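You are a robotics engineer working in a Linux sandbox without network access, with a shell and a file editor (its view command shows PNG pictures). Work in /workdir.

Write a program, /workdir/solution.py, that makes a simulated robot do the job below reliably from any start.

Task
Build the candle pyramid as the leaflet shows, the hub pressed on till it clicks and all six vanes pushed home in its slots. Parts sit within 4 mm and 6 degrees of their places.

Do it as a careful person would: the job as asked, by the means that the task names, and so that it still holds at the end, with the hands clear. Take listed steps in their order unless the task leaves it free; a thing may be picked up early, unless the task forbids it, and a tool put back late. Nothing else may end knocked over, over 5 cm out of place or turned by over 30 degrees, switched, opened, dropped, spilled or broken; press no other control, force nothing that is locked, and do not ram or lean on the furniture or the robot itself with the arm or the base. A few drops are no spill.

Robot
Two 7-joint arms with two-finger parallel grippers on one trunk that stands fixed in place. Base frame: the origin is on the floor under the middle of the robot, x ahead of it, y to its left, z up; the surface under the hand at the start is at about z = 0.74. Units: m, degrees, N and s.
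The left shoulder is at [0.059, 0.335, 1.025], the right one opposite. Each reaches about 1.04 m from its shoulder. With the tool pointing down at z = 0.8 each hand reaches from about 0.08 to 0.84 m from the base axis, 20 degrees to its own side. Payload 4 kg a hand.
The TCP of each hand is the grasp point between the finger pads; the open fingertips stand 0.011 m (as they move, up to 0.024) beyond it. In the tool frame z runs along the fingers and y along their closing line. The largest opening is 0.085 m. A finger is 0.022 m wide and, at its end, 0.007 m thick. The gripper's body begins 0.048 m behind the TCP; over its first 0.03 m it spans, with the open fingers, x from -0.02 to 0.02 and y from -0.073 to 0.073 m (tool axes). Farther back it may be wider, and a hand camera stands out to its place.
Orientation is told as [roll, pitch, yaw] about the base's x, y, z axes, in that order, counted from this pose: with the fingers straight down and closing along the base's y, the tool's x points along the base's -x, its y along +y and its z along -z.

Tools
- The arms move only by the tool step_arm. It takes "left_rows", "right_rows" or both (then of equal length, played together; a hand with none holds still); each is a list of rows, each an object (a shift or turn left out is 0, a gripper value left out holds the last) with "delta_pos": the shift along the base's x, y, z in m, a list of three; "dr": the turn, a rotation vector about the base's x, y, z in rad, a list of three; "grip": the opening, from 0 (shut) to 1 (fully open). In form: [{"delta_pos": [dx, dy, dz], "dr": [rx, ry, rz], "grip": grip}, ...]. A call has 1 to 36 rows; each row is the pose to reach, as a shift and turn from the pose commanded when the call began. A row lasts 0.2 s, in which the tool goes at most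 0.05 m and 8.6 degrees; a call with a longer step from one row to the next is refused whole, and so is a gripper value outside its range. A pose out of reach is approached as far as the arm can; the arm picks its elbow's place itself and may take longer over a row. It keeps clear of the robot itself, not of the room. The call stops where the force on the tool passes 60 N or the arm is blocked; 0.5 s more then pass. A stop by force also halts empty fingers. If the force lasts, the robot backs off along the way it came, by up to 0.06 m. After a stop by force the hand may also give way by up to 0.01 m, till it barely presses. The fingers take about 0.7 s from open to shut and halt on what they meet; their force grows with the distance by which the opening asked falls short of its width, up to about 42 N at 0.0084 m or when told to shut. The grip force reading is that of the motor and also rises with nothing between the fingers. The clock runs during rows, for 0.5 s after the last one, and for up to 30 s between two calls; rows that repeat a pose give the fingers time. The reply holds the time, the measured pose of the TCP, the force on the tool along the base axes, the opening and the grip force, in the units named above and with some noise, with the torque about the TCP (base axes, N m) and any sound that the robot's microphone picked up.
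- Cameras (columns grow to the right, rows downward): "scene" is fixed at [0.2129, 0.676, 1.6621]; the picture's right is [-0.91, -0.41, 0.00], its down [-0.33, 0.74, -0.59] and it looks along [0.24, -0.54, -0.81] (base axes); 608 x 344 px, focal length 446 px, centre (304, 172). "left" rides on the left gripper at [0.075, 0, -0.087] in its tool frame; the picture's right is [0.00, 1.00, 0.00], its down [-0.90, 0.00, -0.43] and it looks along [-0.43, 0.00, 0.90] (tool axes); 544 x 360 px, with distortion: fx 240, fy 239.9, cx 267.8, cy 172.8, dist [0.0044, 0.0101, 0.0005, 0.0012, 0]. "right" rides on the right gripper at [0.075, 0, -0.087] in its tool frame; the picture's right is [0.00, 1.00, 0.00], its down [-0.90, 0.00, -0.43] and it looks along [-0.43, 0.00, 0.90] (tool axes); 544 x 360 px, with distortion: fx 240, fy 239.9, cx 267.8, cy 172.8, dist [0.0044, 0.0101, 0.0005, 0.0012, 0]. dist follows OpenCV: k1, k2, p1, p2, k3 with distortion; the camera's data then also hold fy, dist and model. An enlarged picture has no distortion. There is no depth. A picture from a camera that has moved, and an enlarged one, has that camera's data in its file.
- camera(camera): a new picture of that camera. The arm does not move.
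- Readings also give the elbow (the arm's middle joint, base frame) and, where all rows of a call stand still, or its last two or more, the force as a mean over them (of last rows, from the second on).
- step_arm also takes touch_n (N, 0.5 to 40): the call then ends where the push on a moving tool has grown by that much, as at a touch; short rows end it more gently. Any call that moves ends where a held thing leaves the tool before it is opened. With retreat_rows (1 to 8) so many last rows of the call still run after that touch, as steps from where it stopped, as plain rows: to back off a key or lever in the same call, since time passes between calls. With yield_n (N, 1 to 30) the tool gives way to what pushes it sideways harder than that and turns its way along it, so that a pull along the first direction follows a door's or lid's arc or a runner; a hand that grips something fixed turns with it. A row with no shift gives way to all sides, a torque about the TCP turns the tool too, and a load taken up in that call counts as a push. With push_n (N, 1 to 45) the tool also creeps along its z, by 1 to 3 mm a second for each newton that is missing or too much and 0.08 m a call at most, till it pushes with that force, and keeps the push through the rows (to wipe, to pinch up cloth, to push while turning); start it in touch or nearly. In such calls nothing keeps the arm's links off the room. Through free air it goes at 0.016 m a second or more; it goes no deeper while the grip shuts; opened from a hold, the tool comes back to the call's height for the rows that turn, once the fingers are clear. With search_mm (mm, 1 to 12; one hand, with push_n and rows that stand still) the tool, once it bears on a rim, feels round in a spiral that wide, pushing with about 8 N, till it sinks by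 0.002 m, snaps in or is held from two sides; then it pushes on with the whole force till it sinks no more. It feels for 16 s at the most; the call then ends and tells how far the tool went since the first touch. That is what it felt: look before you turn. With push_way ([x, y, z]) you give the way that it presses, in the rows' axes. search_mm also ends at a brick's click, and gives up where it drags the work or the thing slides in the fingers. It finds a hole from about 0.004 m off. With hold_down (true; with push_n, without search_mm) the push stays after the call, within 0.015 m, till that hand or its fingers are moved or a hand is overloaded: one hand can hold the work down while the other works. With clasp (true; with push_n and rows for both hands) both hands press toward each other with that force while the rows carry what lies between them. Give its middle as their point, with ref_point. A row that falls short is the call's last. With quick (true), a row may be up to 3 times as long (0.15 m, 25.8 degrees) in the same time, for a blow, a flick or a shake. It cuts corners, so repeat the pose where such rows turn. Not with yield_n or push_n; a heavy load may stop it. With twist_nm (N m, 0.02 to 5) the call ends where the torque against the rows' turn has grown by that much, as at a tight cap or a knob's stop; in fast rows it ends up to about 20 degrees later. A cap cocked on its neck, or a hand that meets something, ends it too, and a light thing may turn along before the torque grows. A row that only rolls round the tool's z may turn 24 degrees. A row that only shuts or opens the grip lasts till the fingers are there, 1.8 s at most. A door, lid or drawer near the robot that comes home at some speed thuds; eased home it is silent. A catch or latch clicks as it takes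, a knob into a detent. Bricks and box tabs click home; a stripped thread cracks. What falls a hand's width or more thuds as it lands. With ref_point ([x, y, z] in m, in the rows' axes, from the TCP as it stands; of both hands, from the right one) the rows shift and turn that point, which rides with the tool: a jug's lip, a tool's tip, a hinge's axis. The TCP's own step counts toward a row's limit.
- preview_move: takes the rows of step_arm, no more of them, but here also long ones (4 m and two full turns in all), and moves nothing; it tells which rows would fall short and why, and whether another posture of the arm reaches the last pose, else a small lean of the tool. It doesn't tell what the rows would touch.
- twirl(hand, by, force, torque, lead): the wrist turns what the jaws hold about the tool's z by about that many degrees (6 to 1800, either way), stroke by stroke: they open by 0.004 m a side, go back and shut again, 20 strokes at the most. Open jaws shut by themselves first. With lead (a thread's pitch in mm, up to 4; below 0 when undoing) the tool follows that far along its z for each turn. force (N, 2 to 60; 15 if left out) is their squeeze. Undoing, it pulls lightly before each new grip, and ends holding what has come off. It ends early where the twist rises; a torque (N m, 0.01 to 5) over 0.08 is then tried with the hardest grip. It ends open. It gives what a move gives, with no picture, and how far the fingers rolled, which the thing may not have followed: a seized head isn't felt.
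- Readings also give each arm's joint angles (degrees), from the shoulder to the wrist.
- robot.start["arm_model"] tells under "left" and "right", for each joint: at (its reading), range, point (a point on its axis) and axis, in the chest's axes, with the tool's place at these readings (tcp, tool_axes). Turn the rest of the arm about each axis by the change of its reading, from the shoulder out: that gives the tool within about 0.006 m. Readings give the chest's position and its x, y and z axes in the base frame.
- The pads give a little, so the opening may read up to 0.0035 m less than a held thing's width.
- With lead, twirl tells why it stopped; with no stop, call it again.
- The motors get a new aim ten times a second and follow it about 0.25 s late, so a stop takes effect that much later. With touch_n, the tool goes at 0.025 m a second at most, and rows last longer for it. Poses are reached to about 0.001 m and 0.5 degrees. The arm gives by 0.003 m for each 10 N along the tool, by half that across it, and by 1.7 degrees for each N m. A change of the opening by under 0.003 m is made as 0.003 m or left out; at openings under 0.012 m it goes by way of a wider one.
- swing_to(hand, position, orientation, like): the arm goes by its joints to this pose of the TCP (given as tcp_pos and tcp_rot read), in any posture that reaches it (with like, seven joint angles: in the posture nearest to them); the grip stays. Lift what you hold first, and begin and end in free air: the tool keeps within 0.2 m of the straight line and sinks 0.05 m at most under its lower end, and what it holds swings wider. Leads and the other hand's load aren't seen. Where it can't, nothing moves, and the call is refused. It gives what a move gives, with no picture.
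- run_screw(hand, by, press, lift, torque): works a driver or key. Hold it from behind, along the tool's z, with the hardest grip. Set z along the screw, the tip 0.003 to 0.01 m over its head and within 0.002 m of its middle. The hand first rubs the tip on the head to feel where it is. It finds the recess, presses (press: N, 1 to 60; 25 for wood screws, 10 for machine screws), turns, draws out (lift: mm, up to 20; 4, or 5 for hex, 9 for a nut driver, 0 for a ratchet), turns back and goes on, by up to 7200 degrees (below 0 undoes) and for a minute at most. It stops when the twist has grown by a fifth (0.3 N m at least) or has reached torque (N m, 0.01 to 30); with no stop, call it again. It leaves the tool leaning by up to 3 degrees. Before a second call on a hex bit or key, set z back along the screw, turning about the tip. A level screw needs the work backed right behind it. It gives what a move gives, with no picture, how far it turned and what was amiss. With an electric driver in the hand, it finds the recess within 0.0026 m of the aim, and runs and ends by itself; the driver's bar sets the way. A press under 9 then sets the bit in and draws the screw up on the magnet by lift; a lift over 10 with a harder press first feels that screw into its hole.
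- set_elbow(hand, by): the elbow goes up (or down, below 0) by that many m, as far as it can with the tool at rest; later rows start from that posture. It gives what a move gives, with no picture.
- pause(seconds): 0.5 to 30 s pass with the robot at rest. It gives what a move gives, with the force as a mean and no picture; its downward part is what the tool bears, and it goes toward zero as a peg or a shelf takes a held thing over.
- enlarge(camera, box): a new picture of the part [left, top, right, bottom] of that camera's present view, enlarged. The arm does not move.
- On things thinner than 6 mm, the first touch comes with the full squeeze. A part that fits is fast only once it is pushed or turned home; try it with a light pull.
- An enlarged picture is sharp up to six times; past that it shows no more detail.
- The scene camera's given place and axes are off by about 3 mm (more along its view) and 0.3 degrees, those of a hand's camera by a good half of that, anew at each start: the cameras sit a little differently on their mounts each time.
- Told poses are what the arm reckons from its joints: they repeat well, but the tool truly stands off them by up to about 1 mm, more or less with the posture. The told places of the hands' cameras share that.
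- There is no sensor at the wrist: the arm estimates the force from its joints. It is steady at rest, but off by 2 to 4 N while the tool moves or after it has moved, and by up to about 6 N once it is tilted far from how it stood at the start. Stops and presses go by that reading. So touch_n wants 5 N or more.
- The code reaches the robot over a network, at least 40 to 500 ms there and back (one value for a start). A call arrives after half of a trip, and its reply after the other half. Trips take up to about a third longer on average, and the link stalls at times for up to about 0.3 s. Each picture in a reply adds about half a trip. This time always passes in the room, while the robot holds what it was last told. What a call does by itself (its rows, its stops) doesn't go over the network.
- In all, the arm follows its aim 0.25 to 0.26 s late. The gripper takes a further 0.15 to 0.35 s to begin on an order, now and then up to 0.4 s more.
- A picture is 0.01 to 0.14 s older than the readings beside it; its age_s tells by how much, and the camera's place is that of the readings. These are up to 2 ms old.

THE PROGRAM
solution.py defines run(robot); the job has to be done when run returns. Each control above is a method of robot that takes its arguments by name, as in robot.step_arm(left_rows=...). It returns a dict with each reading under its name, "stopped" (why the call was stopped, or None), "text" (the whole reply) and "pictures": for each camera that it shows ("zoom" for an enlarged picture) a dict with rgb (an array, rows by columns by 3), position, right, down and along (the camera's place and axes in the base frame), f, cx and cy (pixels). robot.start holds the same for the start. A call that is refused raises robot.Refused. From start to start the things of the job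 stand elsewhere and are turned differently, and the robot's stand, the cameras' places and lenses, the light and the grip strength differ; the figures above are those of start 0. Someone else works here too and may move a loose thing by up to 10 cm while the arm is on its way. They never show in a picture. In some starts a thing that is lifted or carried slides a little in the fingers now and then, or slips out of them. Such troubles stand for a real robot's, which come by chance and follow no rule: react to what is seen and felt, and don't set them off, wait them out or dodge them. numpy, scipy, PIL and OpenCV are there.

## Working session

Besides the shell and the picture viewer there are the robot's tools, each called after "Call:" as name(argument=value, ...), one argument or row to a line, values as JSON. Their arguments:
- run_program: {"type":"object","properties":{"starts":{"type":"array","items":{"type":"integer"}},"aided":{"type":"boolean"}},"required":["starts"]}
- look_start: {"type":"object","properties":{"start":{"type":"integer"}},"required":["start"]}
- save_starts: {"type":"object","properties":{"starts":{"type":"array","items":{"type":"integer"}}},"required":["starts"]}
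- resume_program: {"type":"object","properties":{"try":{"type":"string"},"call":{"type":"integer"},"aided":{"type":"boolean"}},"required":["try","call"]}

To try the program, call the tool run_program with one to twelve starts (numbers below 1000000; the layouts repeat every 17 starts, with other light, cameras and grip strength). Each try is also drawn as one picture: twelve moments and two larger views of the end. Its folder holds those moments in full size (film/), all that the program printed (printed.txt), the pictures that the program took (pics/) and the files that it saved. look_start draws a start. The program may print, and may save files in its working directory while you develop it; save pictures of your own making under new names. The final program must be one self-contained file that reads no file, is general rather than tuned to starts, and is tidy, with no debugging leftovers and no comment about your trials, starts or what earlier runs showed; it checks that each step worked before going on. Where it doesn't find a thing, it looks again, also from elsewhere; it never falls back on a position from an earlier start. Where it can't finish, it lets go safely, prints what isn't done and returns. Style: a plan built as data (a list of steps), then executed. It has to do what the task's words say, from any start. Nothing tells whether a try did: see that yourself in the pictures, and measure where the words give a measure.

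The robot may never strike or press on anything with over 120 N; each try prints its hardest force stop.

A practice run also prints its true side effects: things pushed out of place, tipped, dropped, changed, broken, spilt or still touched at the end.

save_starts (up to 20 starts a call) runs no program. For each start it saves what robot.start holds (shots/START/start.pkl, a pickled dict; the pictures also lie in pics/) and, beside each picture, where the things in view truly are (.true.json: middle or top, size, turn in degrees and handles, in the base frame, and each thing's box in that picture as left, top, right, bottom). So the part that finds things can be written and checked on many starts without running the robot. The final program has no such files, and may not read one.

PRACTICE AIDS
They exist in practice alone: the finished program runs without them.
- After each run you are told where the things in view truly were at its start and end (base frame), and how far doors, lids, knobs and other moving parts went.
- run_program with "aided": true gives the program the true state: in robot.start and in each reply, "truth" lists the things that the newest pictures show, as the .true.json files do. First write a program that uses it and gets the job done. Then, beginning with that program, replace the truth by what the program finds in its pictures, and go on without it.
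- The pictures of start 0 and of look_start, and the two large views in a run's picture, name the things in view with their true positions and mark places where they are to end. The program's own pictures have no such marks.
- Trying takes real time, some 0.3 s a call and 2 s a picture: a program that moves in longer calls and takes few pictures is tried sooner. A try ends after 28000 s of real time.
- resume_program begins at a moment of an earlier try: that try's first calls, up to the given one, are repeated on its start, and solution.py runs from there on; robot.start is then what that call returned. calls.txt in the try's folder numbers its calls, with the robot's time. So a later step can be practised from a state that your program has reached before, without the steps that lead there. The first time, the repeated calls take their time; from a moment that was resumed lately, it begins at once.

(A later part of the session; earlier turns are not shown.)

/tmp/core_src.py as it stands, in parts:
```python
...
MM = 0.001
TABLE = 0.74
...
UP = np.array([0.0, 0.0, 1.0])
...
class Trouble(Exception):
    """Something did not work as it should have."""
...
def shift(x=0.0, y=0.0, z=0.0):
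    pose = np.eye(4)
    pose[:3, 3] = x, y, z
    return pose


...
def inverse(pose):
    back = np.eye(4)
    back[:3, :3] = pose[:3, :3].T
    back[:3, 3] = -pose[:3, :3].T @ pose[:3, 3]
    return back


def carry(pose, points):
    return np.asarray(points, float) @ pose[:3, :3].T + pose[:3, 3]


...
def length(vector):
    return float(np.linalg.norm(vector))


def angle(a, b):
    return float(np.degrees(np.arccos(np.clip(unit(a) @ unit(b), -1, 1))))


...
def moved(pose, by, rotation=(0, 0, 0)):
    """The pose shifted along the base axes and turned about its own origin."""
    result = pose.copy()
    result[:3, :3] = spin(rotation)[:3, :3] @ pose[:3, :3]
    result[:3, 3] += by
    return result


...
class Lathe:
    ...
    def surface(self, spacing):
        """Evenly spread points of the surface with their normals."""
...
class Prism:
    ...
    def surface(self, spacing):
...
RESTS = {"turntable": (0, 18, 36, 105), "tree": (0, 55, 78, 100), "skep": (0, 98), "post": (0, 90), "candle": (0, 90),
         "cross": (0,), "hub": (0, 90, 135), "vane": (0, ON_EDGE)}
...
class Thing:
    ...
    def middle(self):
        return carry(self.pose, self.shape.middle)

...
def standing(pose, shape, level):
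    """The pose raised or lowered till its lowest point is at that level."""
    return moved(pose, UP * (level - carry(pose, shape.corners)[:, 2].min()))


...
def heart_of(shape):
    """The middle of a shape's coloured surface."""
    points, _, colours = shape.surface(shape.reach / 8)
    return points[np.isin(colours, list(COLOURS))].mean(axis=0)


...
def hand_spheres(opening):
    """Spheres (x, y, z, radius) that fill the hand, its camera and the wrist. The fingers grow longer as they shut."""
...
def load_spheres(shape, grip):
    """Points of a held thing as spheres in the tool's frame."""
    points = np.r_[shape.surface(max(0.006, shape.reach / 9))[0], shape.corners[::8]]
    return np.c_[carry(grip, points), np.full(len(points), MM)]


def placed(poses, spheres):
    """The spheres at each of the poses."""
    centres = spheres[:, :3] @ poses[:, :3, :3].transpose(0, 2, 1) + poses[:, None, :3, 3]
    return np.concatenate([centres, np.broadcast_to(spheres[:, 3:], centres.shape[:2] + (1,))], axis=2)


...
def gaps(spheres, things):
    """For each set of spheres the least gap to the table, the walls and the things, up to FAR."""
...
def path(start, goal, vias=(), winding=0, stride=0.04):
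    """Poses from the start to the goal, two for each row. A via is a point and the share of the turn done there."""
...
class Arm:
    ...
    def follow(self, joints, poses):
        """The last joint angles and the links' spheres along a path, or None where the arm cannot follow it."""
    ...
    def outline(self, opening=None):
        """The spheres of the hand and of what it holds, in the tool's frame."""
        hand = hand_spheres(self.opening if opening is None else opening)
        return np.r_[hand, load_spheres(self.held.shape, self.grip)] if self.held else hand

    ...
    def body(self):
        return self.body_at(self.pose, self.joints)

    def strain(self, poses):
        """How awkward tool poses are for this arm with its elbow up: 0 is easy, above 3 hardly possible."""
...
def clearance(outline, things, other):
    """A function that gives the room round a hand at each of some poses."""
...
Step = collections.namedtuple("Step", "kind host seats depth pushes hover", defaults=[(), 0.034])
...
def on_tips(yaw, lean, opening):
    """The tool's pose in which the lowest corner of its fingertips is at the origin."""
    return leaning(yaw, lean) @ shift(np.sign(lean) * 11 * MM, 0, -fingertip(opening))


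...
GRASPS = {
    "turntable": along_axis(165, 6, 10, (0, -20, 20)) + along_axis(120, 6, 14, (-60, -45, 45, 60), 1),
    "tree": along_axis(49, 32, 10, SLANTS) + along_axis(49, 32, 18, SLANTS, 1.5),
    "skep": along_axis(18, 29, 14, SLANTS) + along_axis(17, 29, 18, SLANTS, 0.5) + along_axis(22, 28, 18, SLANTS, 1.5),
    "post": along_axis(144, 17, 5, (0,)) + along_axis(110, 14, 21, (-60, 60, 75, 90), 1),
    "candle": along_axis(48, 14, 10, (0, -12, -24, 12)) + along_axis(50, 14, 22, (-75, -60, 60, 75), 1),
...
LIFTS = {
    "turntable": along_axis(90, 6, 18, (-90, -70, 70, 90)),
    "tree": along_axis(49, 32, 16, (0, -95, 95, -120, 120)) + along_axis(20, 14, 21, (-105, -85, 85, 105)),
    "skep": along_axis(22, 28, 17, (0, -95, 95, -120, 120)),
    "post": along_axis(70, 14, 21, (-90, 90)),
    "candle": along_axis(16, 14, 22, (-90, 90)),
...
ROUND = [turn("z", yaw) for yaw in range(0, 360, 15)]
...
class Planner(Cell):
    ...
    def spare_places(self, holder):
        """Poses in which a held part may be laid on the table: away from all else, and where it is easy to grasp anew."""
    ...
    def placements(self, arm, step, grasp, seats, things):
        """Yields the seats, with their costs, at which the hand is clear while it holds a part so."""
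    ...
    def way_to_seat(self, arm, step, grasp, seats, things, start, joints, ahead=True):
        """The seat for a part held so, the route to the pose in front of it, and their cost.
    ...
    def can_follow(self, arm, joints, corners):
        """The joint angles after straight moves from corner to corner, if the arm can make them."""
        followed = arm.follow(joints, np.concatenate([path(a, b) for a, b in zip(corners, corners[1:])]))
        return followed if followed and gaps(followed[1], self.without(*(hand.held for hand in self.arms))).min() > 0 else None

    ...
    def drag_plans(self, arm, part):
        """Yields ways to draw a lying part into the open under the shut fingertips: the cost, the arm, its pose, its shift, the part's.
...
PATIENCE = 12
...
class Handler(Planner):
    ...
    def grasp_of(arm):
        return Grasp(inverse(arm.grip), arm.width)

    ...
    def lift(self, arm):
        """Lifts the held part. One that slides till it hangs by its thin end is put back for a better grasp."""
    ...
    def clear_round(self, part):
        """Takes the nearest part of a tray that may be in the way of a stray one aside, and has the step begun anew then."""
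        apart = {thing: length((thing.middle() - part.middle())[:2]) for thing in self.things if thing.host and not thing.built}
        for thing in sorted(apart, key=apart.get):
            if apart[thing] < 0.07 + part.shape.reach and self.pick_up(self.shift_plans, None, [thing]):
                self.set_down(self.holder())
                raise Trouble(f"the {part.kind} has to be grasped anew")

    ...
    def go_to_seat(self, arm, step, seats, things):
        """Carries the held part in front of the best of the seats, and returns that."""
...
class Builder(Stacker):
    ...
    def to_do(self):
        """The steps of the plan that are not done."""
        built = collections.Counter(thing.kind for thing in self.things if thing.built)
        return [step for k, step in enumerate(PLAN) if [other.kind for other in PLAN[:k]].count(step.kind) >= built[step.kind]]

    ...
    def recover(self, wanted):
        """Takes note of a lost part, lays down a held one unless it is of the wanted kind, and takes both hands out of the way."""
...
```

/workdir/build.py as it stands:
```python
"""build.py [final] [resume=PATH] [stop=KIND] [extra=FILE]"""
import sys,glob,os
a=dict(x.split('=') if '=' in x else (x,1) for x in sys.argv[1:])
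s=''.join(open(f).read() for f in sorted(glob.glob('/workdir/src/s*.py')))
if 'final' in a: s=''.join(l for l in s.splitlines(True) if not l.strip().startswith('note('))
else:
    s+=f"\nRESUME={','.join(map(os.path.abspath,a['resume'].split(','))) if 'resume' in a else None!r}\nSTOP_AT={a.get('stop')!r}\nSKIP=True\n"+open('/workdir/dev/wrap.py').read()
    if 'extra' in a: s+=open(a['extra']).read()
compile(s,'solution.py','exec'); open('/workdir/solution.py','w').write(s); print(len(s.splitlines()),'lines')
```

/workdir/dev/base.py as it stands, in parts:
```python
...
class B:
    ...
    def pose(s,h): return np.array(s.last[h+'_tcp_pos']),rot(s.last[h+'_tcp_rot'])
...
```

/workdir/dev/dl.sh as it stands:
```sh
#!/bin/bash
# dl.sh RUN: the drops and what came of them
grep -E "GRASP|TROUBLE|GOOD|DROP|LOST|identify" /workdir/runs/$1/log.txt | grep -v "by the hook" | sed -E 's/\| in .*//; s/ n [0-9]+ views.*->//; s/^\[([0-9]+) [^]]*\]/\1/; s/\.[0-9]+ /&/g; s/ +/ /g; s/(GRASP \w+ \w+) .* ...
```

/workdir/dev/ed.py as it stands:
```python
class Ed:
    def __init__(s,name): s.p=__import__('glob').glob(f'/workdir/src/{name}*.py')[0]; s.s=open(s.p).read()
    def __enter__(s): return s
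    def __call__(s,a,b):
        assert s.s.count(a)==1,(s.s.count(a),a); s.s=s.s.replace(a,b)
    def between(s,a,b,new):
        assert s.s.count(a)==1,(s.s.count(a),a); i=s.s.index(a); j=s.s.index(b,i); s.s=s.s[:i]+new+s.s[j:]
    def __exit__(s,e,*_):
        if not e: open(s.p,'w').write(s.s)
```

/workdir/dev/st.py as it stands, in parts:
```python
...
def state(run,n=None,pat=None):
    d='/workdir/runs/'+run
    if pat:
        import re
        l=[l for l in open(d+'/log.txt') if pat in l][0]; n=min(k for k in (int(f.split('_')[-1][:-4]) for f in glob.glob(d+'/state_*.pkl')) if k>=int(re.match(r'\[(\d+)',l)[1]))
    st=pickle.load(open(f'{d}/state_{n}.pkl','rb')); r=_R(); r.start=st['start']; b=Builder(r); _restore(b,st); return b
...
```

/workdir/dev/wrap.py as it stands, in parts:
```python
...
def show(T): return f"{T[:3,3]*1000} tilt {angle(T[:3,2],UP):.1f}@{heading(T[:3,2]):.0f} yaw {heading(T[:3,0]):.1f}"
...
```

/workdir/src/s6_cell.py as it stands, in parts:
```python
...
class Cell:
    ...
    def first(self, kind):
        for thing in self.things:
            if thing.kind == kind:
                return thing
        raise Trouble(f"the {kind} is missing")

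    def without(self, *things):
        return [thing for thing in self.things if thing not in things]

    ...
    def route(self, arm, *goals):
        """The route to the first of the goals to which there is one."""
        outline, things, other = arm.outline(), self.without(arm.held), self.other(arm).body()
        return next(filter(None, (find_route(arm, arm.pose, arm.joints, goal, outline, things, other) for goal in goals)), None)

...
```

```bash
cd /workdir/dev && cat > dg3.py <<'E'
from st import *
b=state('037_start63',222) if os.path.exists('/workdir/runs/037_start63/state_222.pkl') else state('037_start63',pat='[222 ') if 0 else state('037_start63',max(k for k in (int(f.split('_')[-1][:-4]) for f in glob.glob('/workdir/runs/037_start63/state_*.pkl')) if k<=222))
part=b.first('skep'); step=b.to_do()[0]
print([(t.kind,((t.pose[:3,3]-part.middle())*1000).round().tolist()) for t in b.things if length((t.pose[:3,3]-part.middle())[:2])<0.15])
arm=b.arms[0]
for g in GRASPS['skep'][:10]+LIFTS['skep']:
    T=np.array([part.pose@o@g.pose for o in ROUND]); gp=gaps(placed(T,hand_spheres(g.width+0.009)),b.things); k=gp.argmax()
    print('%.0f'%angle(g.pose[:3,2],-UP),'%.1f'%(gp[k]*1000),'%.1f'%arm.strain(T)[k],end=' | ')
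print()
print([len(list(itertools.islice(p(arm,step,[part]),2))) for p in (b.direct_plans,b.shift_plans)], len(list(b.drag_plans(arm,part))))
heart, points = carry(part.pose, heart_of(part.shape)), carry(part.pose, part.shape.surface(0.003)[0])
top_ = np.r_[heart[:2], points[cdist([heart[:2]], points[:, :2])[0] < 0.008, 2].max() + MM]
for lean in (0,-12,12):
    T=np.array([shift(*top_)@on_tips(y,lean,0) for y in range(0,360,30)])
    print(lean,(gaps(placed(T,hand_spheres(0)),b.without(part))*1000).round().astype(int),(gaps(placed(T,hand_spheres(0)),[part])*1000).round(1))
print('load', gaps(placed(part.pose[None]+0,load_spheres(part.shape,np.eye(4))),b.without(part))*1000, gaps(placed(moved(part.pose,UP*0.002)[None],load_spheres(part.shape,np.eye(4))),b.without(part))*1000)
b=state('037_start63',230); arm=b.arms[0]; b.failures=1
P=b.spare_places(arm); st=Step('post',None,[],0.01); pl=list(itertools.islice(b.placements(arm,st,b.grasp_of(arm),P,b.without(arm.held)),40)); print(len(P),len(pl)); 
for p,c in pl[:7]: print(show(p),'%.1f'%c)
print(clearance(arm.outline(),b.without(arm.held),b.arms[1].body())(arm.pose[None]), bool(b.route(arm,arm.park)))
E
python3 dg3.py
```

```text
[('post', [58.0, 61.0, -12.0]), ('post', [67.0, -67.0, -12.0]), ('post', [72.0, -131.0, -12.0]), ('candle', [-13.0, -137.0, -13.0]), ('post tray', [65.0, -35.0, -13.0]), ('skep', [-4.0, 21.0, 3.0])]
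75 -7.9 0.3 | 60 -5.2 2.7 | 45 -6.3 2.8 | 30 -12.8 2.4 | 20 -26.5 3.2 | 20 -42.7 0.5 | 30 -29.0 2.0 | 45 -11.4 0.2 | 60 -9.7 0.2 | 75 -7.9 0.1 | 0 -74.0 4.2 | 95 -3.5 0.3 | 95 -3.5 0.3 | 120 -5.8 0.2 | 120 -5.8 0.3 | 
[0, 0] 0
0 [ 21  16  15  20  -8  -9  15 -11 -16  12  12  10] [1.9 1.8 1.2 1.2 1.2 1.3 1.9 1.8 1.2 1.2 1.2 1.3]
-12 [ 25  25  18  16 -13 -13  14 -15 -14  10   8  14] [2.8 2.1 2.1 2.6 2.5 2.  2.3 2.8 3.3 3.9 3.9 3.1]
12 [22  3  1 21  2  1 25 -6 -9 22 12  7] [2.3 2.8 3.3 3.9 3.9 3.1 2.8 2.1 2.1 2.6 2.5 2. ]
load [-2.18] [-1.12]
1440 40
[763.43 392.09 740.  ] tilt 0.0@0 yaw 33.5 2.3
[763.43 392.09 740.  ] tilt 0.0@0 yaw -26.5 2.3
[763.43 392.09 740.  ] tilt 0.0@0 yaw -11.5 2.3
[763.43 392.09 740.  ] tilt 0.0@0 yaw 3.5 2.3
[763.43 392.09 740.  ] tilt 0.0@0 yaw 18.5 2.3
[763.43 392.09 740.  ] tilt 0.0@0 yaw 48.5 2.3
[763.43 392.09 740.  ] tilt 0.0@0 yaw 63.5 2.3
[0.02] True
```

```bash
cd /workdir/dev && cat > e6.py <<'E'
from ed import Ed
with Ed('s7') as r:
    r('by * share + UP * 0.002) for share in np.linspace(0.3, 1, 12)','by * share + UP * 0.004) for share in np.linspace(0.3, 1, 12)')
    r('''        """Poses in which a held part may be laid on the table: away from all else, and where it is easy to grasp anew."""''',
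      '''        """Yields spot by spot the poses in which a held part may be laid down, away from all else and easy to grasp anew."""''')
    r('''        places = []
        for tilt in RESTS[part.kind]:''','''        places = []
        for tilt in RESTS[part.kind]:''')
    r('''            places += [standing(pose @ roll, part.shape, TABLE) for pose in poses[np.argsort(costs)[:15]] for roll in rolls]
        return places
''','''            places += [(costs[k], poses[k]) for k in np.argsort(costs)[:30:3]]
        for _, pose in sorted(places, key=lambda place: place[0]):
            yield [standing(pose @ roll, part.shape, TABLE) for roll in rolls]
''')
with Ed('s8') as r:
    r('''        part = arm.held
        place = self.go_to_seat(arm, Step(part.kind, None, [], 0.01), self.spare_places(arm), self.without(part))
''','''        part, step, things = arm.held, Step(arm.held.kind, None, [], 0.005), self.without(arm.held)
        places = next((places for places in self.spare_places(arm)
                       if self.way_to_seat(arm, step, self.grasp_of(arm), places, things, arm.pose, arm.joints, ahead=False)), None)
        if not places:
            raise Trouble(f"there is no free place for the {part.kind}")
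        place = self.go_to_seat(arm, step, places, things)
''')
E
python3 e6.py; cat > dg3.py <<'E'
from st import *
for n in (149,168,186):
    n=max(k for k in (int(f.split('_')[-1][:-4]) for f in glob.glob('/workdir/runs/037_start63/state_*.pkl')) if k<=n+(12 if n==149 else 0))
    b=state('037_start63',n); part=b.first('skep')
    for arm in b.arms:
        for c,a,tool,by,gone in itertools.islice(b.drag_plans(arm,part),1): print(n,a.side,'%.1f'%c,show(tool),by*1000,gone*1000)
b=state('037_start63',230); arm=b.arms[0]; b.failures=1
st=Step('post',None,[],0.005)
for P in b.spare_places(arm):
    t=time.time(); w=b.way_to_seat(arm,st,b.grasp_of(arm),P,b.without(arm.held),arm.pose,arm.joints,ahead=False); print(show(P[0]),bool(w),'%.1f'%(time.time()-t))
    if w: break
E
python3 dg3.py; python3 fake.py s3 s6 s7 | cut -c1-200
```

```text
161 left 2.5 [404.17 358.28 809.5 ] tilt 180.0@62 yaw -120.0 [  3.02 -15.71  -0.  ] [  3.02 -15.71  -0.  ]
161 right 16.1 [407.03 363.23 811.26] tilt 168.0@60 yaw -120.0 [  3.02 -15.71  -0.  ] [  3.02 -15.71  -0.  ]
164 left 2.2 [404.17 358.28 809.5 ] tilt 180.0@62 yaw -120.0 [  3.02 -15.71  -0.  ] [  3.02 -15.71  -0.  ]
164 right 16.1 [407.03 363.23 811.26] tilt 168.0@60 yaw -120.0 [  3.02 -15.71  -0.  ] [  3.02 -15.71  -0.  ]
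182 left 2.2 [404.17 358.28 809.5 ] tilt 180.0@62 yaw -120.0 [  3.02 -15.71  -0.  ] [  3.02 -15.71  -0.  ]
182 right 16.1 [407.03 363.23 811.26] tilt 168.0@60 yaw -120.0 [  3.02 -15.71  -0.  ] [  3.02 -15.71  -0.  ]
[763.43 392.09 740.  ] tilt 0.0@0 yaw -161.5 False 1.0
[780.43 444.19 740.  ] tilt 0.0@0 yaw -27.4 False 1.0
[776.53 515.44 740.  ] tilt 0.0@0 yaw 178.3 False 1.0
[798.   337.59 740.  ] tilt 0.0@0 yaw 152.7 False 1.0
[806.53 480.83 740.  ] tilt 0.0@0 yaw 73.6 False 1.1
[779.73 601.77 740.  ] tilt 0.0@0 yaw 74.8 False 1.1
[772.14 643.29 740.  ] tilt 0.0@0 yaw 128.8 False 1.1
[810.25 551.8  740.  ] tilt 0.0@0 yaw 160.6 False 0.0
[824.64 532.94 740.  ] tilt 0.0@0 yaw -114.2 False 0.0
[ 938.04 -536.19  748.5 ] tilt 90.0@168 yaw 168.1 False 0.0
[ 776.83 -584.    748.5 ] tilt 90.0@50 yaw 49.8 False 0.0
[938.96 397.47 748.5 ] tilt 90.0@142 yaw 141.8 False 0.0
[918.17 429.5  748.5 ] tilt 90.0@116 yaw 115.9 False 0.0
[932.09 560.15 748.5 ] tilt 90.0@-159 yaw -158.8 False 0.0
[ 798.38 -506.91  748.5 ] tilt 90.0@44 yaw 44.4 False 0.0
[ 896.8  -456.17  748.5 ] tilt 90.0@-104 yaw -103.5 False 0.0
[878.5  677.61 748.5 ] tilt 90.0@-86 yaw -86.0 False 0.0
[ 908.87 -473.57  748.5 ] tilt 90.0@149 yaw 149.4 False 0.0
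[888.83 512.18 748.5 ] tilt 90.0@153 yaw 153.2 False 0.0
[812.46 600.34 740.  ] tilt 0.0@0 yaw -157.8 False 0.0
s3 ok sim 1818s cpu 54s grasps 20
    1x skep: the skep has to be grasped anew: hand_over < carry_out < work < trial < wor
s6 ok sim 1804s cpu 40s grasps 20
s7 ok sim 1749s cpu 48s grasps 20
```

```bash
cd /workdir/dev && cat > e6.py <<'E'
from ed import Ed
with Ed('s7') as r:
    r('''            places += [(costs[k], poses[k]) for k in np.argsort(costs)[:30:3]]
''','''            for _ in range(10):
                best = costs.argmin()
                places.append((costs[best], poses[best]))
                costs = costs + 10 * (cdist(spots, spots[[best]])[:, 0] < 0.07)
''')
E
python3 e6.py; cat rt.py; cat > dg3.py <<'E'
from rt import *
b=state('037_start63',230); arm=b.arms[0]; b.failures=1
st=Step('post',None,[],0.005)
for k,P in enumerate(b.spare_places(arm)):
    t=time.time(); w=b.way_to_seat(arm,st,b.grasp_of(arm),P,b.without(arm.held),arm.pose,arm.joints,ahead=False); print(show(P[0]),bool(w),'%.1f'%(time.time()-t))
    if not k:
        p,c=next(b.placements(arm,st,b.grasp_of(arm),P,b.without(arm.held))); goal=moved(p@inverse(arm.grip),UP*0.039); r=b.route(arm,goal); print(bool(r), r and np.degrees(r.joints).round(), r and b.can_follow(arm,r.joints,[goal,p@inverse(arm.grip)]) is not None)
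        f=arm.follow(arm.joints,path(arm.pose,goal)); print(f and (np.degrees(f[0]).round(), gaps(f[1],b.things).min()))
    if w: break
E
python3 dg3.py
```

```text
"""explain(arm,start,joints,goal,outline,things,other): why no route"""
from st import *
import inspect as _i, textwrap
_s=textwrap.dedent(_i.getsource(find_route)).replace('def find_route','def explain')
_s=_s.replace("            if (gap < needed).any() or","            if (gap < needed).any(): k=np.argmax(needed-gap); R['gap@%s'%('start' if k<len(gap)/3 else 'end' if k>2*len(gap)/3 else 'mid')]+=1\n            if (gap < needed).any() or")
_s=_s.replace("                failures += 1","                failures += 1; R[whynot(arm,joints,poses) if not followed else 'links' if gaps(followed[1], things).min()<=0.005 else 'other']+=1")
_s=_s.replace("    room, other = clearance","    R=collections.Counter()\n    room, other = clearance").replace("    return None","    return dict(R),'ends',ends.round(4)").replace("            return best","            return 'OK',np.degrees(best.joints).round(),round(best.cost,2)")
exec(_s)
def whynot(arm,joints,poses):
    for k,p in enumerate(poses):
        f=arm.follow(joints,[p])
        if not f:
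            m=np.minimum(joints-arm.limits[:,0],arm.limits[:,1]-joints); return 'q%d@%s'%(m.argmin()+1 if m.min()<0.35 else 0,'start' if k<len(poses)/3 else 'end' if k>2*len(poses)/3 else 'mid')
        joints=f[0]
    return 'q?'
[763.43 392.09 740.  ] tilt 0.0@0 yaw -161.5 False 1.0
False None None
None
[753.35 552.17 740.  ] tilt 0.0@0 yaw -144.2 False 1.1
[763.43 392.09 740.  ] tilt 0.0@0 yaw -161.5 False 1.0
[806.53 480.83 740.  ] tilt 0.0@0 yaw 73.6 False 1.0
[753.35 552.17 740.  ] tilt 0.0@0 yaw -144.2 False 1.0
[772.14 643.29 740.  ] tilt 0.0@0 yaw 128.8 False 1.0
[835.46 353.31 740.  ] tilt 0.0@0 yaw 121.5 False 1.0
[763.43 392.09 740.  ] tilt 0.0@0 yaw -161.5 False 1.0
[806.53 480.83 740.  ] tilt 0.0@0 yaw 73.6 False 1.0
[753.35 552.17 740.  ] tilt 0.0@0 yaw -144.2 False 1.0
[ 938.04 -536.19  748.5 ] tilt 90.0@168 yaw 168.1 False 0.0
[840.7  499.97 748.5 ] tilt 90.0@85 yaw 84.5 False 0.0
[938.96 397.47 748.5 ] tilt 90.0@142 yaw 141.8 False 0.0
[ 798.38 -506.91  748.5 ] tilt 90.0@44 yaw 44.4 False 0.0
[ 850.54 -406.46  748.5 ] tilt 90.0@-132 yaw -132.4 False 0.0
[696.08 612.69 748.5 ] tilt 90.0@5 yaw 5.2 False 0.0
[929.96 372.16 748.5 ] tilt 90.0@172 yaw 171.7 False 0.0
[855.18 565.81 748.5 ] tilt 90.0@-166 yaw -165.8 False 0.0
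[ 858.74 -461.03  748.5 ] tilt 90.0@119 yaw 118.6 False 0.0
[813.58 362.67 748.5 ] tilt 90.0@112 yaw 112.1 False 0.0
```

```bash
cd /workdir/dev && cat > e6.py <<'E'
from ed import Ed
with Ed('s7') as r:
    r('costs + 10 * (cdist','costs + 100 * (cdist')
    r('+ 100 * (room < 0.04)','+ 200 * (0.04 - room).clip(0)')
E
python3 e6.py; python3 dg3.py; cd ..; python3 build.py resume=runs/035_start63/state_119.pkl,runs/035_start62/state_708.pkl,runs/035_start66/state_602.pkl stop=next
```

```text
[763.43 392.09 740.  ] tilt 0.0@0 yaw -161.5 False 1.0
False None None
None
[708.67 548.72 740.  ] tilt 0.0@0 yaw -89.1 False 0.1
[750.18 294.72 740.  ] tilt 0.0@0 yaw 124.6 False 0.1
[718.3  446.31 740.  ] tilt 0.0@0 yaw -125.0 True 0.0
2554 lines
```

Call:
resume_program(
  try="035_start63",
  call=119,
)

```text
start 63: the program ran to its end; ended at 799 s after 205 calls; force stops 0; side effects: none; picture: runs/038_start63/film.png
truly, at the start (base frame, m): pyramid base middle [0.52, 0.037, 0.758], turned -97.0 degrees; pyramid turntable middle [0.612, 0.336, 0.859], turned 18.0 degrees; skep figure middle [0.322, 0.498, 0.762], turned -177.0 degrees; apple tree figure middle [0.437, 0.471, 0.773], turned -127.0 degrees; turned post middle [0.46, 0.419, 0.844], turned -86.0 degrees; beeswax candle middle [0.375, 0.413, 0.79], turned -86.0 degrees; turned post middle [0.465, 0.355, 0.844], turned -86.0 degrees; beeswax candle middle [0.38, 0.349, 0.79], turned -86.0 degrees; turned post middle [0.47, 0.292, 0.844], turned -86.0 degrees; beeswax candle middle [0.385, 0.285, 0.79], turned -86.0 degrees; turned post middle [0.475, 0.228, 0.844], turned -86.0 degrees; beeswax candle middle [0.39, 0.221, 0.79], turned -86.0 degrees; pyramid cross middle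 [0.515, -0.34, 0.77], turned -110.0 degrees; pyramid vane middle [0.458, -0.211, 0.771], turned -110.0 degrees; pyramid vane middle [0.415, -0.328, 0.771], turned -110.0 degrees; pyramid vane middle [0.413, -0.195, 0.771], turned -110.0 degrees
truly, at the end (base frame, m): pyramid base middle [0.52, 0.037, 0.758], turned -97.0 degrees; pyramid turntable middle [0.521, 0.037, 0.862], turned 85.0 degrees; skep figure middle [0.518, 0.008, 0.805], turned 65.0 degrees; apple tree figure middle [0.523, 0.067, 0.815], turned -147.0 degrees; turned post middle [0.654, 0.633, 0.828], turned 103.0 degrees; beeswax candle middle [0.375, 0.413, 0.79], turned -86.0 degrees; turned post middle [0.349, 0.505, 0.757], turned -3.0 degrees; beeswax candle middle [0.51, 0.642, 0.775], turned 154.0 degrees; turned post middle [0.47, 0.292, 0.844], turned -86.0 degrees; beeswax candle middle [0.385, 0.285, 0.79], turned -86.0 degrees; turned post middle [0.475, 0.228, 0.844], turned -86.0 degrees; beeswax candle middle [0.39, 0.221, 0.79], turned -86.0 degrees; pyramid cross middle [0.515, -0.34, 0.77], turned -110.0 degrees; pyramid vane middle [0.458, -0.211, 0.771], turned -110.0 degrees; pyramid vane middle [0.415, -0.328, 0.771], turned -110.0 degrees; pyramid vane middle [0.413, -0.195, 0.771], turned -110.0 degrees
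```

Call:
resume_program(
  try="035_start62",
  call=708,
)

```text
start 62: the program ran to its end; ended at 1682 s after 122 calls; force stops 0; side effects: none; picture: runs/039_start62/film.png
truly, at the start (base frame, m): pyramid base middle [0.538, -0.015, 0.758], turned -97.0 degrees; pyramid turntable middle [0.656, 0.431, 0.859], turned -107.0 degrees; skep figure middle [0.302, 0.394, 0.753], turned -119.0 degrees; apple tree figure middle [0.576, 0.105, 0.752], turned -92.0 degrees; turned post middle [0.493, 0.421, 0.844], turned -98.0 degrees; beeswax candle middle [0.409, 0.433, 0.79], turned -98.0 degrees; turned post middle [0.484, 0.357, 0.844], turned -98.0 degrees; beeswax candle middle [0.4, 0.37, 0.79], turned -98.0 degrees; turned post middle [0.474, 0.294, 0.844], turned -98.0 degrees; beeswax candle middle [0.39, 0.306, 0.79], turned -98.0 degrees; turned post middle [0.465, 0.231, 0.844], turned -98.0 degrees; beeswax candle middle [0.381, 0.243, 0.79], turned -98.0 degrees; pyramid cross middle [0.5, -0.335, 0.77], turned -91.0 degrees; pyramid vane middle [0.405, -0.231, 0.771], turned -91.0 degrees; pyramid vane middle [0.402, -0.356, 0.771], turned -91.0 degrees; pyramid vane middle [0.358, -0.23, 0.771], turned -91.0 degrees
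truly, at the end (base frame, m): pyramid base middle [0.538, -0.016, 0.758], turned -97.0 degrees; pyramid turntable middle [0.538, -0.016, 0.862], turned 40.0 degrees; skep figure middle [0.516, -0.035, 0.805], turned 121.0 degrees; apple tree figure middle [0.562, 0.004, 0.815], turned -104.0 degrees; turned post middle [0.606, -0.024, 0.845], turned -157.0 degrees; beeswax candle middle [0.608, 0.039, 0.793], turned -51.0 degrees; turned post middle [0.546, 0.052, 0.845], turned -36.0 degrees; beeswax candle middle [0.484, 0.054, 0.793], turned 23.0 degrees; turned post middle [0.471, -0.008, 0.845], turned -52.0 degrees; beeswax candle middle [0.469, -0.071, 0.793], turned 98.0 degrees; turned post middle [0.53, -0.083, 0.845], turned -56.0 degrees; beeswax candle middle [0.594, -0.085, 0.793], turned -111.0 degrees; pyramid cross middle [0.538, -0.016, 0.926], turned -97.0 degrees; pyramid vane middle [0.476, 0.009, 0.961], turned 159.0 degrees; pyramid vane middle [0.528, 0.05, 0.961], turned 98.0 degrees; pyramid vane middle [0.358, -0.23, 0.771], turned -91.0 degrees
```

```bash
cd /workdir
dev/dl.sh 038_start63 | cut -c1-2300; dev/dl.sh 039_start62 | cut -c1-900
```

```text
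 | 148 id skep q 0.50 [400 379 770] tilt 97@-79 yaw -157 | 155 !skep has to be grasped anew  | 167 id skep q 0.55 [401 381 770] tilt 97@-83 yaw 100 | 174 !skep has to be grasped anew  | 187 id skep q 0.57 [410 382 770] tilt 97@-78 yaw 99 | 187 GRASP left candle lean 0 vs axis 0 cost 0.0 room 18 | 199 !skep has to be grasped anew  | 213 !skep has to be grasped anew  | 225 id skep q 0.48 [421 386 770] tilt 98@-72 yaw 100 | 231 id skep q 0.46 [421 386 770] tilt 97@-72 yaw 99 | 231 GRASP left post lean 0 vs axis 0 cost 0.0 room 18 | 243 !skep has to be grasped anew  | 256 !skep has to be grasped anew  | 268 id skep q 0.50 [423 384 770] tilt 97@-75 yaw 100 | 268 GRASP left post lean 0 vs axis 0 cost 0.0 room 18 | 280 !skep has to be grasped anew  | 292 !skep has to be grasped anew  | 303 id skep q 0.64 [427 396 755 ] tilt 35@-71 yaw -42 | 303 GRASP left skep lean 13 vs axis 30 cost 1.8 room 18
 | 732 id vane q 0.66 [461 -82 760] tilt 10@-176 yaw -174 | 732 GRASP right vane lean 11 vs axis 0 cost 0.5 room 18 | 744 GRASP left vane lean 49 vs axis 90 cost 0.7 room 18
```

```bash
cd /workdir && python3 build.py && rm -rf /tmp/src_040 && cp -r src /tmp/src_040
```

```text
2554 lines
```

Call:
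run_program(
  starts=[68,69,70,71,72,73,74,75],
)

```text
start 68: the program ran to its end; ended at 1406 s after 833 calls; force stops 0; side effects: none; picture: runs/040_start68/film.png
truly, at the start (base frame, m): pyramid base middle [0.395, 0.041, 0.758], turned -4.0 degrees; pyramid turntable middle [0.536, 0.46, 0.844], turned 172.0 degrees; skep figure middle [0.509, 0.291, 0.777], turned -65.0 degrees; apple tree figure middle [0.647, 0.342, 0.773], turned -171.0 degrees; turned post middle [0.446, 0.411, 0.844], turned -89.0 degrees; beeswax candle middle [0.361, 0.409, 0.79], turned -89.0 degrees; turned post middle [0.448, 0.347, 0.844], turned -89.0 degrees; beeswax candle middle [0.363, 0.345, 0.79], turned -89.0 degrees; turned post middle [0.449, 0.283, 0.844], turned -89.0 degrees; beeswax candle middle [0.364, 0.281, 0.79], turned -89.0 degrees; turned post middle [0.45, 0.219, 0.844], turned -89.0 degrees; beeswax candle middle [0.365, 0.217, 0.79], turned -89.0 degrees; pyramid cross middle [0.545, -0.286, 0.77], turned -91.0 degrees; pyramid vane middle [0.449, -0.182, 0.771], turned -91.0 degrees; pyramid vane middle [0.446, -0.307, 0.771], turned -91.0 degrees; pyramid vane middle [0.402, -0.181, 0.771], turned -91.0 degrees
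truly, at the end (base frame, m): pyramid base middle [0.396, 0.042, 0.758], turned -4.0 degrees; pyramid turntable middle [0.396, 0.042, 0.862], turned 176.0 degrees; skep figure middle [0.367, 0.044, 0.805], turned 109.0 degrees; apple tree figure middle [0.426, 0.04, 0.815], turned -47.0 degrees; turned post middle [0.4, 0.109, 0.845], turned -94.0 degrees; beeswax candle middle [0.455, -0.025, 0.793], turned -124.0 degrees; turned post middle [0.328, 0.046, 0.845], turned -64.0 degrees; beeswax candle middle [0.329, -0.017, 0.793], turned 101.0 degrees; turned post middle [0.392, -0.026, 0.845], turned -123.0 degrees; beeswax candle middle [0.337, 0.109, 0.793], turned 26.0 degrees; turned post middle [0.464, 0.037, 0.845], turned -34.0 degrees; beeswax candle middle [0.463, 0.101, 0.793], turned -49.0 degrees; pyramid cross middle [0.397, 0.041, 0.925], turned -94.0 degrees; pyramid vane middle [0.33, 0.046, 0.961], turned 176.0 degrees; pyramid vane middle [0.36, -0.013, 0.961], turned -124.0 degrees; pyramid vane middle [0.463, 0.038, 0.961], turned -4.0 degrees

start 69: the program ran to its end; ended at 1996 s after 1060 calls; force stops 0; side effects: none; picture: runs/040_start69/film.png
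truly, at the start (base frame, m): pyramid base middle [0.468, 0.0, 0.758], turned 96.0 degrees; pyramid turntable middle [0.466, 0.531, 0.844], turned 72.0 degrees; skep figure middle [0.561, 0.483, 0.762], turned -38.0 degrees; apple tree figure middle [0.636, 0.289, 0.773], turned -114.0 degrees; turned post middle [0.463, 0.435, 0.844], turned -96.0 degrees; beeswax candle middle [0.378, 0.444, 0.79], turned -96.0 degrees; turned post middle [0.456, 0.371, 0.844], turned -96.0 degrees; beeswax candle middle [0.371, 0.38, 0.79], turned -96.0 degrees; turned post middle [0.449, 0.308, 0.844], turned -96.0 degrees; beeswax candle middle [0.365, 0.317, 0.79], turned -96.0 degrees; turned post middle [0.442, 0.244, 0.844], turned -96.0 degrees; beeswax candle middle [0.358, 0.253, 0.79], turned -96.0 degrees; pyramid cross middle [0.472, -0.325, 0.77], turned -81.0 degrees; pyramid vane middle [0.359, -0.24, 0.771], turned -81.0 degrees; pyramid vane middle [0.379, -0.363, 0.771], turned -81.0 degrees; pyramid vane middle [0.313, -0.247, 0.771], turned -81.0 degrees
truly, at the end (base frame, m): pyramid base middle [0.469, 0.002, 0.758], turned 96.0 degrees; pyramid turntable middle [0.469, 0.001, 0.862], turned -40.0 degrees; skep figure middle [0.446, 0.021, 0.805], turned 13.0 degrees; apple tree figure middle [0.492, -0.018, 0.815], turned -3.0 degrees; turned post middle [0.537, 0.009, 0.845], turned -109.0 degrees; beeswax candle middle [0.525, 0.071, 0.793], turned -39.0 degrees; turned post middle [0.477, -0.066, 0.845], turned -111.0 degrees; beeswax candle middle [0.414, -0.067, 0.793], turned 114.0 degrees; turned post middle [0.402, -0.006, 0.845], turned -51.0 degrees; beeswax candle middle [0.4, 0.057, 0.793], turned 54.0 degrees; turned post middle [0.462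, 0.069, 0.845], turned -69.0 degrees; beeswax candle middle [0.539, -0.054, 0.793], turned -84.0 degrees; pyramid cross middle [0.47, 0.001, 0.925], turned -84.0 degrees; pyramid vane middle [0.416, 0.041, 0.961], turned 143.0 degrees; pyramid vane middle [0.408, -0.025, 0.961], turned -157.0 degrees; pyramid vane middle [0.523, -0.039, 0.961], turned -37.0 degrees
Given up: the vane is not seen in the fingers.
Not done: 1 x vane

start 70: the program ran to its end; ended at 1478 s after 860 calls; force stops 0; side effects: none; picture: runs/040_start70/film.png
truly, at the start (base frame, m): pyramid base middle [0.527, 0.069, 0.758], turned -88.0 degrees; pyramid turntable middle [0.712, 0.463, 0.838], turned 104.0 degrees; skep figure middle [0.362, 0.06, 0.762], turned 31.0 degrees; apple tree figure middle [0.294, 0.235, 0.773], turned 35.0 degrees; turned post middle [0.5, 0.476, 0.844], turned -85.0 degrees; beeswax candle middle [0.415, 0.468, 0.79], turned -85.0 degrees; turned post middle [0.506, 0.412, 0.844], turned -85.0 degrees; beeswax candle middle [0.421, 0.404, 0.79], turned -85.0 degrees; turned post middle [0.512, 0.348, 0.844], turned -85.0 degrees; beeswax candle middle [0.427, 0.341, 0.79], turned -85.0 degrees; turned post middle [0.518, 0.285, 0.844], turned -85.0 degrees; beeswax candle middle [0.433, 0.277, 0.79], turned -85.0 degrees; pyramid cross middle [0.515, -0.266, 0.77], turned -92.0 degrees; pyramid vane middle [0.421, -0.161, 0.771], turned -92.0 degrees; pyramid vane middle [0.416, -0.286, 0.771], turned -92.0 degrees; pyramid vane middle [0.374, -0.159, 0.771], turned -92.0 degrees
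truly, at the end (base frame, m): pyramid base middle [0.529, 0.07, 0.758], turned -88.0 degrees; pyramid turntable middle [0.529, 0.07, 0.862], turned 94.0 degrees; skep figure middle [0.527, 0.099, 0.805], turned 125.0 degrees; apple tree figure middle [0.531, 0.04, 0.815], turned -7.0 degrees; turned post middle [0.597, 0.072, 0.845], turned -103.0 degrees; beeswax candle middle [0.589, 0.135, 0.793], turned -43.0 degrees; turned post middle [0.526, 0.138, 0.845], turned -118.0 degrees; beeswax candle middle [0.468, 0.004, 0.793], turned 122.0 degrees; turned post middle [0.461, 0.067, 0.845], turned -28.0 degrees; beeswax candle middle [0.464, 0.131, 0.793], turned 32.0 degrees; turned post middle [0.531, 0.002, 0.845], turned -73.0 degrees; beeswax candle middle [0.594, 0.009, 0.793], turned -73.0 degrees; pyramid cross middle [0.53, 0.07, 0.925], turned -88.0 degrees; pyramid vane middle [0.588, 0.038, 0.961], turned -28.0 degrees; pyramid vane middle [0.531, 0.003, 0.961], turned -88.0 degrees; pyramid vane middle [0.527, 0.136, 0.961], turned 92.0 degrees

start 71: the program ran to its end; ended at 1557 s after 1023 calls; force stops 0; side effects: none; picture: runs/040_start71/film.png
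truly, at the start (base frame, m): pyramid base middle [0.495, 0.006, 0.758], turned -77.0 degrees; pyramid turntable middle [0.473, 0.504, 0.844], turned -161.0 degrees; skep figure middle [0.261, 0.115, 0.762], turned -126.0 degrees; apple tree figure middle [0.555, 0.347, 0.767], turned -42.0 degrees; turned post middle [0.419, 0.419, 0.844], turned -94.0 degrees; beeswax candle middle [0.334, 0.425, 0.79], turned -94.0 degrees; turned post middle [0.414, 0.355, 0.844], turned -94.0 degrees; beeswax candle middle [0.329, 0.361, 0.79], turned -94.0 degrees; turned post middle [0.409, 0.291, 0.844], turned -94.0 degrees; beeswax candle middle [0.325, 0.297, 0.79], turned -94.0 degrees; turned post middle [0.405, 0.227, 0.844], turned -94.0 degrees; beeswax candle middle [0.32, 0.233, 0.79], turned -94.0 degrees; pyramid cross middle [0.465, -0.389, 0.77], turned -113.0 degrees; pyramid vane middle [0.415, -0.257, 0.771], turned -113.0 degrees; pyramid vane middle [0.366, -0.373, 0.771], turned -113.0 degrees; pyramid vane middle [0.371, -0.239, 0.771], turned -113.0 degrees
truly, at the end (base frame, m): pyramid base middle [0.496, 0.006, 0.758], turned -77.0 degrees; pyramid turntable middle [0.497, 0.005, 0.862], turned 15.0 degrees; skep figure middle [0.526, 0.013, 0.805], turned -105.0 degrees; apple tree figure middle [0.468, -0.002, 0.815], turned 134.0 degrees; turned post middle [0.563, 0.021, 0.845], turned -46.0 degrees; beeswax candle middle [0.543, 0.081, 0.793], turned -32.0 degrees; turned post middle [0.481, 0.072, 0.845], turned -77.0 degrees; beeswax candle middle [0.45, -0.071, 0.793], turned 133.0 degrees; turned post middle [0.431, -0.01, 0.845], turned -46.0 degrees; beeswax candle middle [0.421, 0.052, 0.793], turned 73.0 degrees; turned post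 middle [0.512, -0.061, 0.845], turned -136.0 degrees; beeswax candle middle [0.572, -0.041, 0.793], turned -77.0 degrees; pyramid cross middle [0.497, 0.006, 0.926], turned -77.0 degrees; pyramid vane middle [0.562, 0.022, 0.961], turned 14.0 degrees; pyramid vane middle [0.543, -0.042, 0.96], turned -46.0 degrees; pyramid vane middle [0.43, -0.012, 0.96], turned -166.0 degrees
Not done: a vane's last millimetres

start 72: the program ran to its end; ended at 1421 s after 955 calls; force stops 0; side effects: none; picture: runs/040_start72/film.png
truly, at the start (base frame, m): pyramid base middle [0.364, -0.021, 0.758], turned 4.0 degrees; pyramid turntable middle [0.529, 0.501, 0.838], turned 177.0 degrees; skep figure middle [0.461, 0.327, 0.777], turned 151.0 degrees; apple tree figure middle [0.578, 0.134, 0.773], turned 6.0 degrees; turned post middle [0.379, 0.407, 0.844], turned -89.0 degrees; turned post middle [0.381, 0.343, 0.844], turned -89.0 degrees; turned post middle [0.382, 0.279, 0.844], turned -89.0 degrees; turned post middle [0.384, 0.215, 0.844], turned -89.0 degrees; pyramid cross middle [0.546, -0.364, 0.77], turned -93.0 degrees; pyramid vane middle [0.454, -0.258, 0.771], turned -93.0 degrees; pyramid vane middle [0.447, -0.383, 0.771], turned -93.0 degrees; pyramid vane middle [0.407, -0.256, 0.771], turned -93.0 degrees; pyramid vane middle [0.4, -0.38, 0.771], turned -93.0 degrees; pyramid vane middle [0.36, -0.253, 0.771], turned -93.0 degrees; pyramid vane middle [0.353, -0.378, 0.771], turned -93.0 degrees; pyramid hub middle [0.58, -0.09, 0.764], turned -112.0 degrees
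truly, at the end (base frame, m): pyramid base middle [0.365, -0.02, 0.758], turned 4.0 degrees; pyramid turntable middle [0.365, -0.02, 0.862], turned 2.0 degrees; skep figure middle [0.335, -0.02, 0.805], turned 98.0 degrees; apple tree figure middle [0.395, -0.019, 0.815], turned -114.0 degrees; turned post middle [0.36, 0.048, 0.845], turned -146.0 degrees; beeswax candle middle [0.306, -0.087, 0.793], turned 124.0 degrees; turned post middle [0.297, -0.024, 0.845], turned -86.0 degrees; beeswax candle middle [0.297, 0.039, 0.793], turned 79.0 degrees; turned post middle [0.369, -0.088, 0.845], turned -56.0 degrees; beeswax candle middle [0.424, 0.047, 0.793], turned -26.0 degrees; turned post middle [0.433, -0.015, 0.845], turned -41.0 degrees; beeswax candle middle [0.432, -0.078, 0.793], turned -56.0 degrees; pyramid cross middle [0.365, -0.02, 0.926], turned -86.0 degrees; pyramid vane middle [0.327, 0.035, 0.961], turned 124.0 degrees; pyramid vane middle [0.298, -0.025, 0.961], turned -176.0 degrees; pyramid vane middle [0.402, -0.075, 0.961], turned -56.0 degrees

start 73: the program ran to its end; ended at 1420 s after 916 calls; force stops 0; side effects: none; picture: runs/040_start73/film.png
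truly, at the start (base frame, m): pyramid base middle [0.403, -0.027, 0.758], turned 180.0 degrees; pyramid turntable middle [0.456, 0.428, 0.844], turned 12.0 degrees; skep figure middle [0.55, 0.136, 0.777], turned -61.0 degrees; apple tree figure middle [0.346, 0.418, 0.773], turned -105.0 degrees; turned post middle [0.419, 0.338, 0.844], turned -91.0 degrees; beeswax candle middle [0.334, 0.34, 0.79], turned -91.0 degrees; turned post middle [0.418, 0.274, 0.844], turned -91.0 degrees; beeswax candle middle [0.333, 0.276, 0.79], turned -91.0 degrees; turned post middle [0.417, 0.21, 0.844], turned -91.0 degrees; beeswax candle middle [0.332, 0.212, 0.79], turned -91.0 degrees; turned post middle [0.416, 0.147, 0.844], turned -91.0 degrees; beeswax candle middle [0.331, 0.148, 0.79], turned -91.0 degrees; pyramid cross middle [0.498, -0.35, 0.77], turned -81.0 degrees; pyramid vane middle [0.385, -0.264, 0.771], turned -81.0 degrees; pyramid vane middle [0.404, -0.388, 0.771], turned -81.0 degrees; pyramid vane middle [0.339, -0.271, 0.771], turned -81.0 degrees
truly, at the end (base frame, m): pyramid base middle [0.404, -0.026, 0.758], turned 180.0 degrees; pyramid turntable middle [0.404, -0.026, 0.862], turned -1.0 degrees; skep figure middle [0.374, -0.025, 0.805], turned 89.0 degrees; apple tree figure middle [0.434, -0.026, 0.815], turned -115.0 degrees; turned post middle [0.335, -0.025, 0.845], turned -60.0 degrees; beeswax candle middle [0.34, -0.089, 0.793], turned 120.0 degrees; turned post middle [0.403, -0.094, 0.845], turned -60.0 degrees; beeswax candle middle [0.341, 0.037, 0.793], turned 75.0 degrees; turned post middle [0.404, 0.042, 0.845], turned -90.0 degrees; beeswax candle middle [0.466, -0.089, 0.793], turned -60.0 degrees; turned post middle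 [0.471, -0.026, 0.845], turned -46.0 degrees; beeswax candle middle [0.467, 0.037, 0.793], turned -30.0 degrees; pyramid cross middle [0.404, -0.026, 0.925], turned -90.0 degrees; pyramid vane middle [0.337, -0.026, 0.961], turned 180.0 degrees; pyramid vane middle [0.37, -0.083, 0.961], turned -120.0 degrees; pyramid vane middle [0.47, -0.026, 0.961], turned 0.0 degrees

start 74: the program ran to its end; ended at 1749 s after 939 calls; force stops 0; side effects: none; picture: runs/040_start74/film.png
truly, at the start (base frame, m): pyramid base middle [0.529, -0.121, 0.758], turned -99.0 degrees; pyramid turntable middle [0.619, 0.348, 0.844], turned 111.0 degrees; skep figure middle [0.282, 0.125, 0.753], turned 63.0 degrees; turned post middle [0.428, 0.317, 0.844], turned -85.0 degrees; beeswax candle middle [0.343, 0.31, 0.79], turned -85.0 degrees; turned post middle [0.433, 0.253, 0.844], turned -85.0 degrees; beeswax candle middle [0.348, 0.246, 0.79], turned -85.0 degrees; turned post middle [0.438, 0.189, 0.844], turned -85.0 degrees; beeswax candle middle [0.354, 0.182, 0.79], turned -85.0 degrees; turned post middle [0.444, 0.126, 0.844], turned -85.0 degrees; beeswax candle middle [0.359, 0.119, 0.79], turned -85.0 degrees; pyramid cross middle [0.601, -0.451, 0.77], turned -92.0 degrees; pyramid vane middle [0.506, -0.346, 0.771], turned -92.0 degrees; pyramid vane middle [0.502, -0.471, 0.771], turned -92.0 degrees; pyramid vane middle [0.459, -0.345, 0.771], turned -92.0 degrees; pyramid vane middle [0.455, -0.47, 0.771], turned -92.0 degrees
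truly, at the end (base frame, m): pyramid base middle [0.531, -0.121, 0.758], turned -99.0 degrees; pyramid turntable middle [0.531, -0.121, 0.862], turned 170.0 degrees; skep figure middle [0.501, -0.116, 0.805], turned 31.0 degrees; apple tree figure middle [0.56, -0.126, 0.815], turned 24.0 degrees; turned post middle [0.464, -0.11, 0.845], turned -99.0 degrees; beeswax candle middle [0.458, -0.173, 0.793], turned -113.0 degrees; turned post middle [0.52, -0.188, 0.845], turned -84.0 degrees; beeswax candle middle [0.479, -0.048, 0.793], turned 35.0 degrees; turned post middle [0.542, -0.054, 0.845], turned -69.0 degrees; beeswax candle middle [0.583, -0.193, 0.793], turned -84.0 degrees; turned post middle [0.598, -0.132, 0.845], turned -144.0 degrees; beeswax candle middle [0.603, -0.069, 0.793], turned -24.0 degrees; pyramid cross middle [0.531, -0.121, 0.926], turned -99.0 degrees; pyramid vane middle [0.596, -0.132, 0.961], turned -10.0 degrees; pyramid vane middle [0.554, -0.183, 0.961], turned -70.0 degrees; pyramid vane middle [0.488, -0.172, 0.961], turned -130.0 degrees

start 75: the program ran to its end; ended at 1460 s after 987 calls; force stops 1, the hardest at 60 N; side effects: none; picture: runs/040_start75/film.png
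truly, at the start (base frame, m): pyramid base middle [0.494, -0.046, 0.758], turned -90.0 degrees; pyramid turntable middle [0.58, 0.416, 0.838], turned -159.0 degrees; skep figure middle [0.387, 0.419, 0.762], turned -13.0 degrees; apple tree figure middle [0.292, 0.091, 0.773], turned 45.0 degrees; turned post middle [0.465, 0.339, 0.844], turned -88.0 degrees; beeswax candle middle [0.38, 0.336, 0.79], turned -88.0 degrees; turned post middle [0.467, 0.275, 0.844], turned -88.0 degrees; beeswax candle middle [0.382, 0.272, 0.79], turned -88.0 degrees; turned post middle [0.469, 0.211, 0.844], turned -88.0 degrees; beeswax candle middle [0.384, 0.208, 0.79], turned -88.0 degrees; turned post middle [0.471, 0.147, 0.844], turned -88.0 degrees; beeswax candle middle [0.386, 0.144, 0.79], turned -88.0 degrees; pyramid cross middle [0.553, -0.369, 0.77], turned -95.0 degrees; pyramid vane middle [0.465, -0.259, 0.771], turned -95.0 degrees; pyramid vane middle [0.454, -0.383, 0.771], turned -95.0 degrees; pyramid vane middle [0.418, -0.255, 0.771], turned -95.0 degrees
truly, at the end (base frame, m): pyramid base middle [0.495, -0.044, 0.758], turned -90.0 degrees; pyramid turntable middle [0.496, -0.044, 0.862], turned 180.0 degrees; skep figure middle [0.466, -0.044, 0.805], turned 149.0 degrees; apple tree figure middle [0.526, -0.045, 0.815], turned 71.0 degrees; turned post middle [0.428, -0.044, 0.845], turned -31.0 degrees; beeswax candle middle [0.433, 0.019, 0.793], turned 13.0 degrees; turned post middle [0.495, 0.024, 0.845], turned -86.0 degrees; beeswax candle middle [0.433, -0.107, 0.793], turned 135.0 degrees; turned post middle [0.496, -0.112, 0.845], turned -53.0 degrees; beeswax candle middle [0.559, 0.019, 0.793], turned -15.0 degrees; turned post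 middle [0.564, -0.044, 0.845], turned -95.0 degrees; beeswax candle middle [0.559, -0.106, 0.793], turned -75.0 degrees; pyramid cross middle [0.496, -0.044, 0.925], turned -90.0 degrees; pyramid vane middle [0.462, 0.015, 0.961], turned 120.0 degrees; pyramid vane middle [0.529, 0.013, 0.961], turned 60.0 degrees; pyramid vane middle [0.462, -0.102, 0.961], turned -120.0 degrees
```

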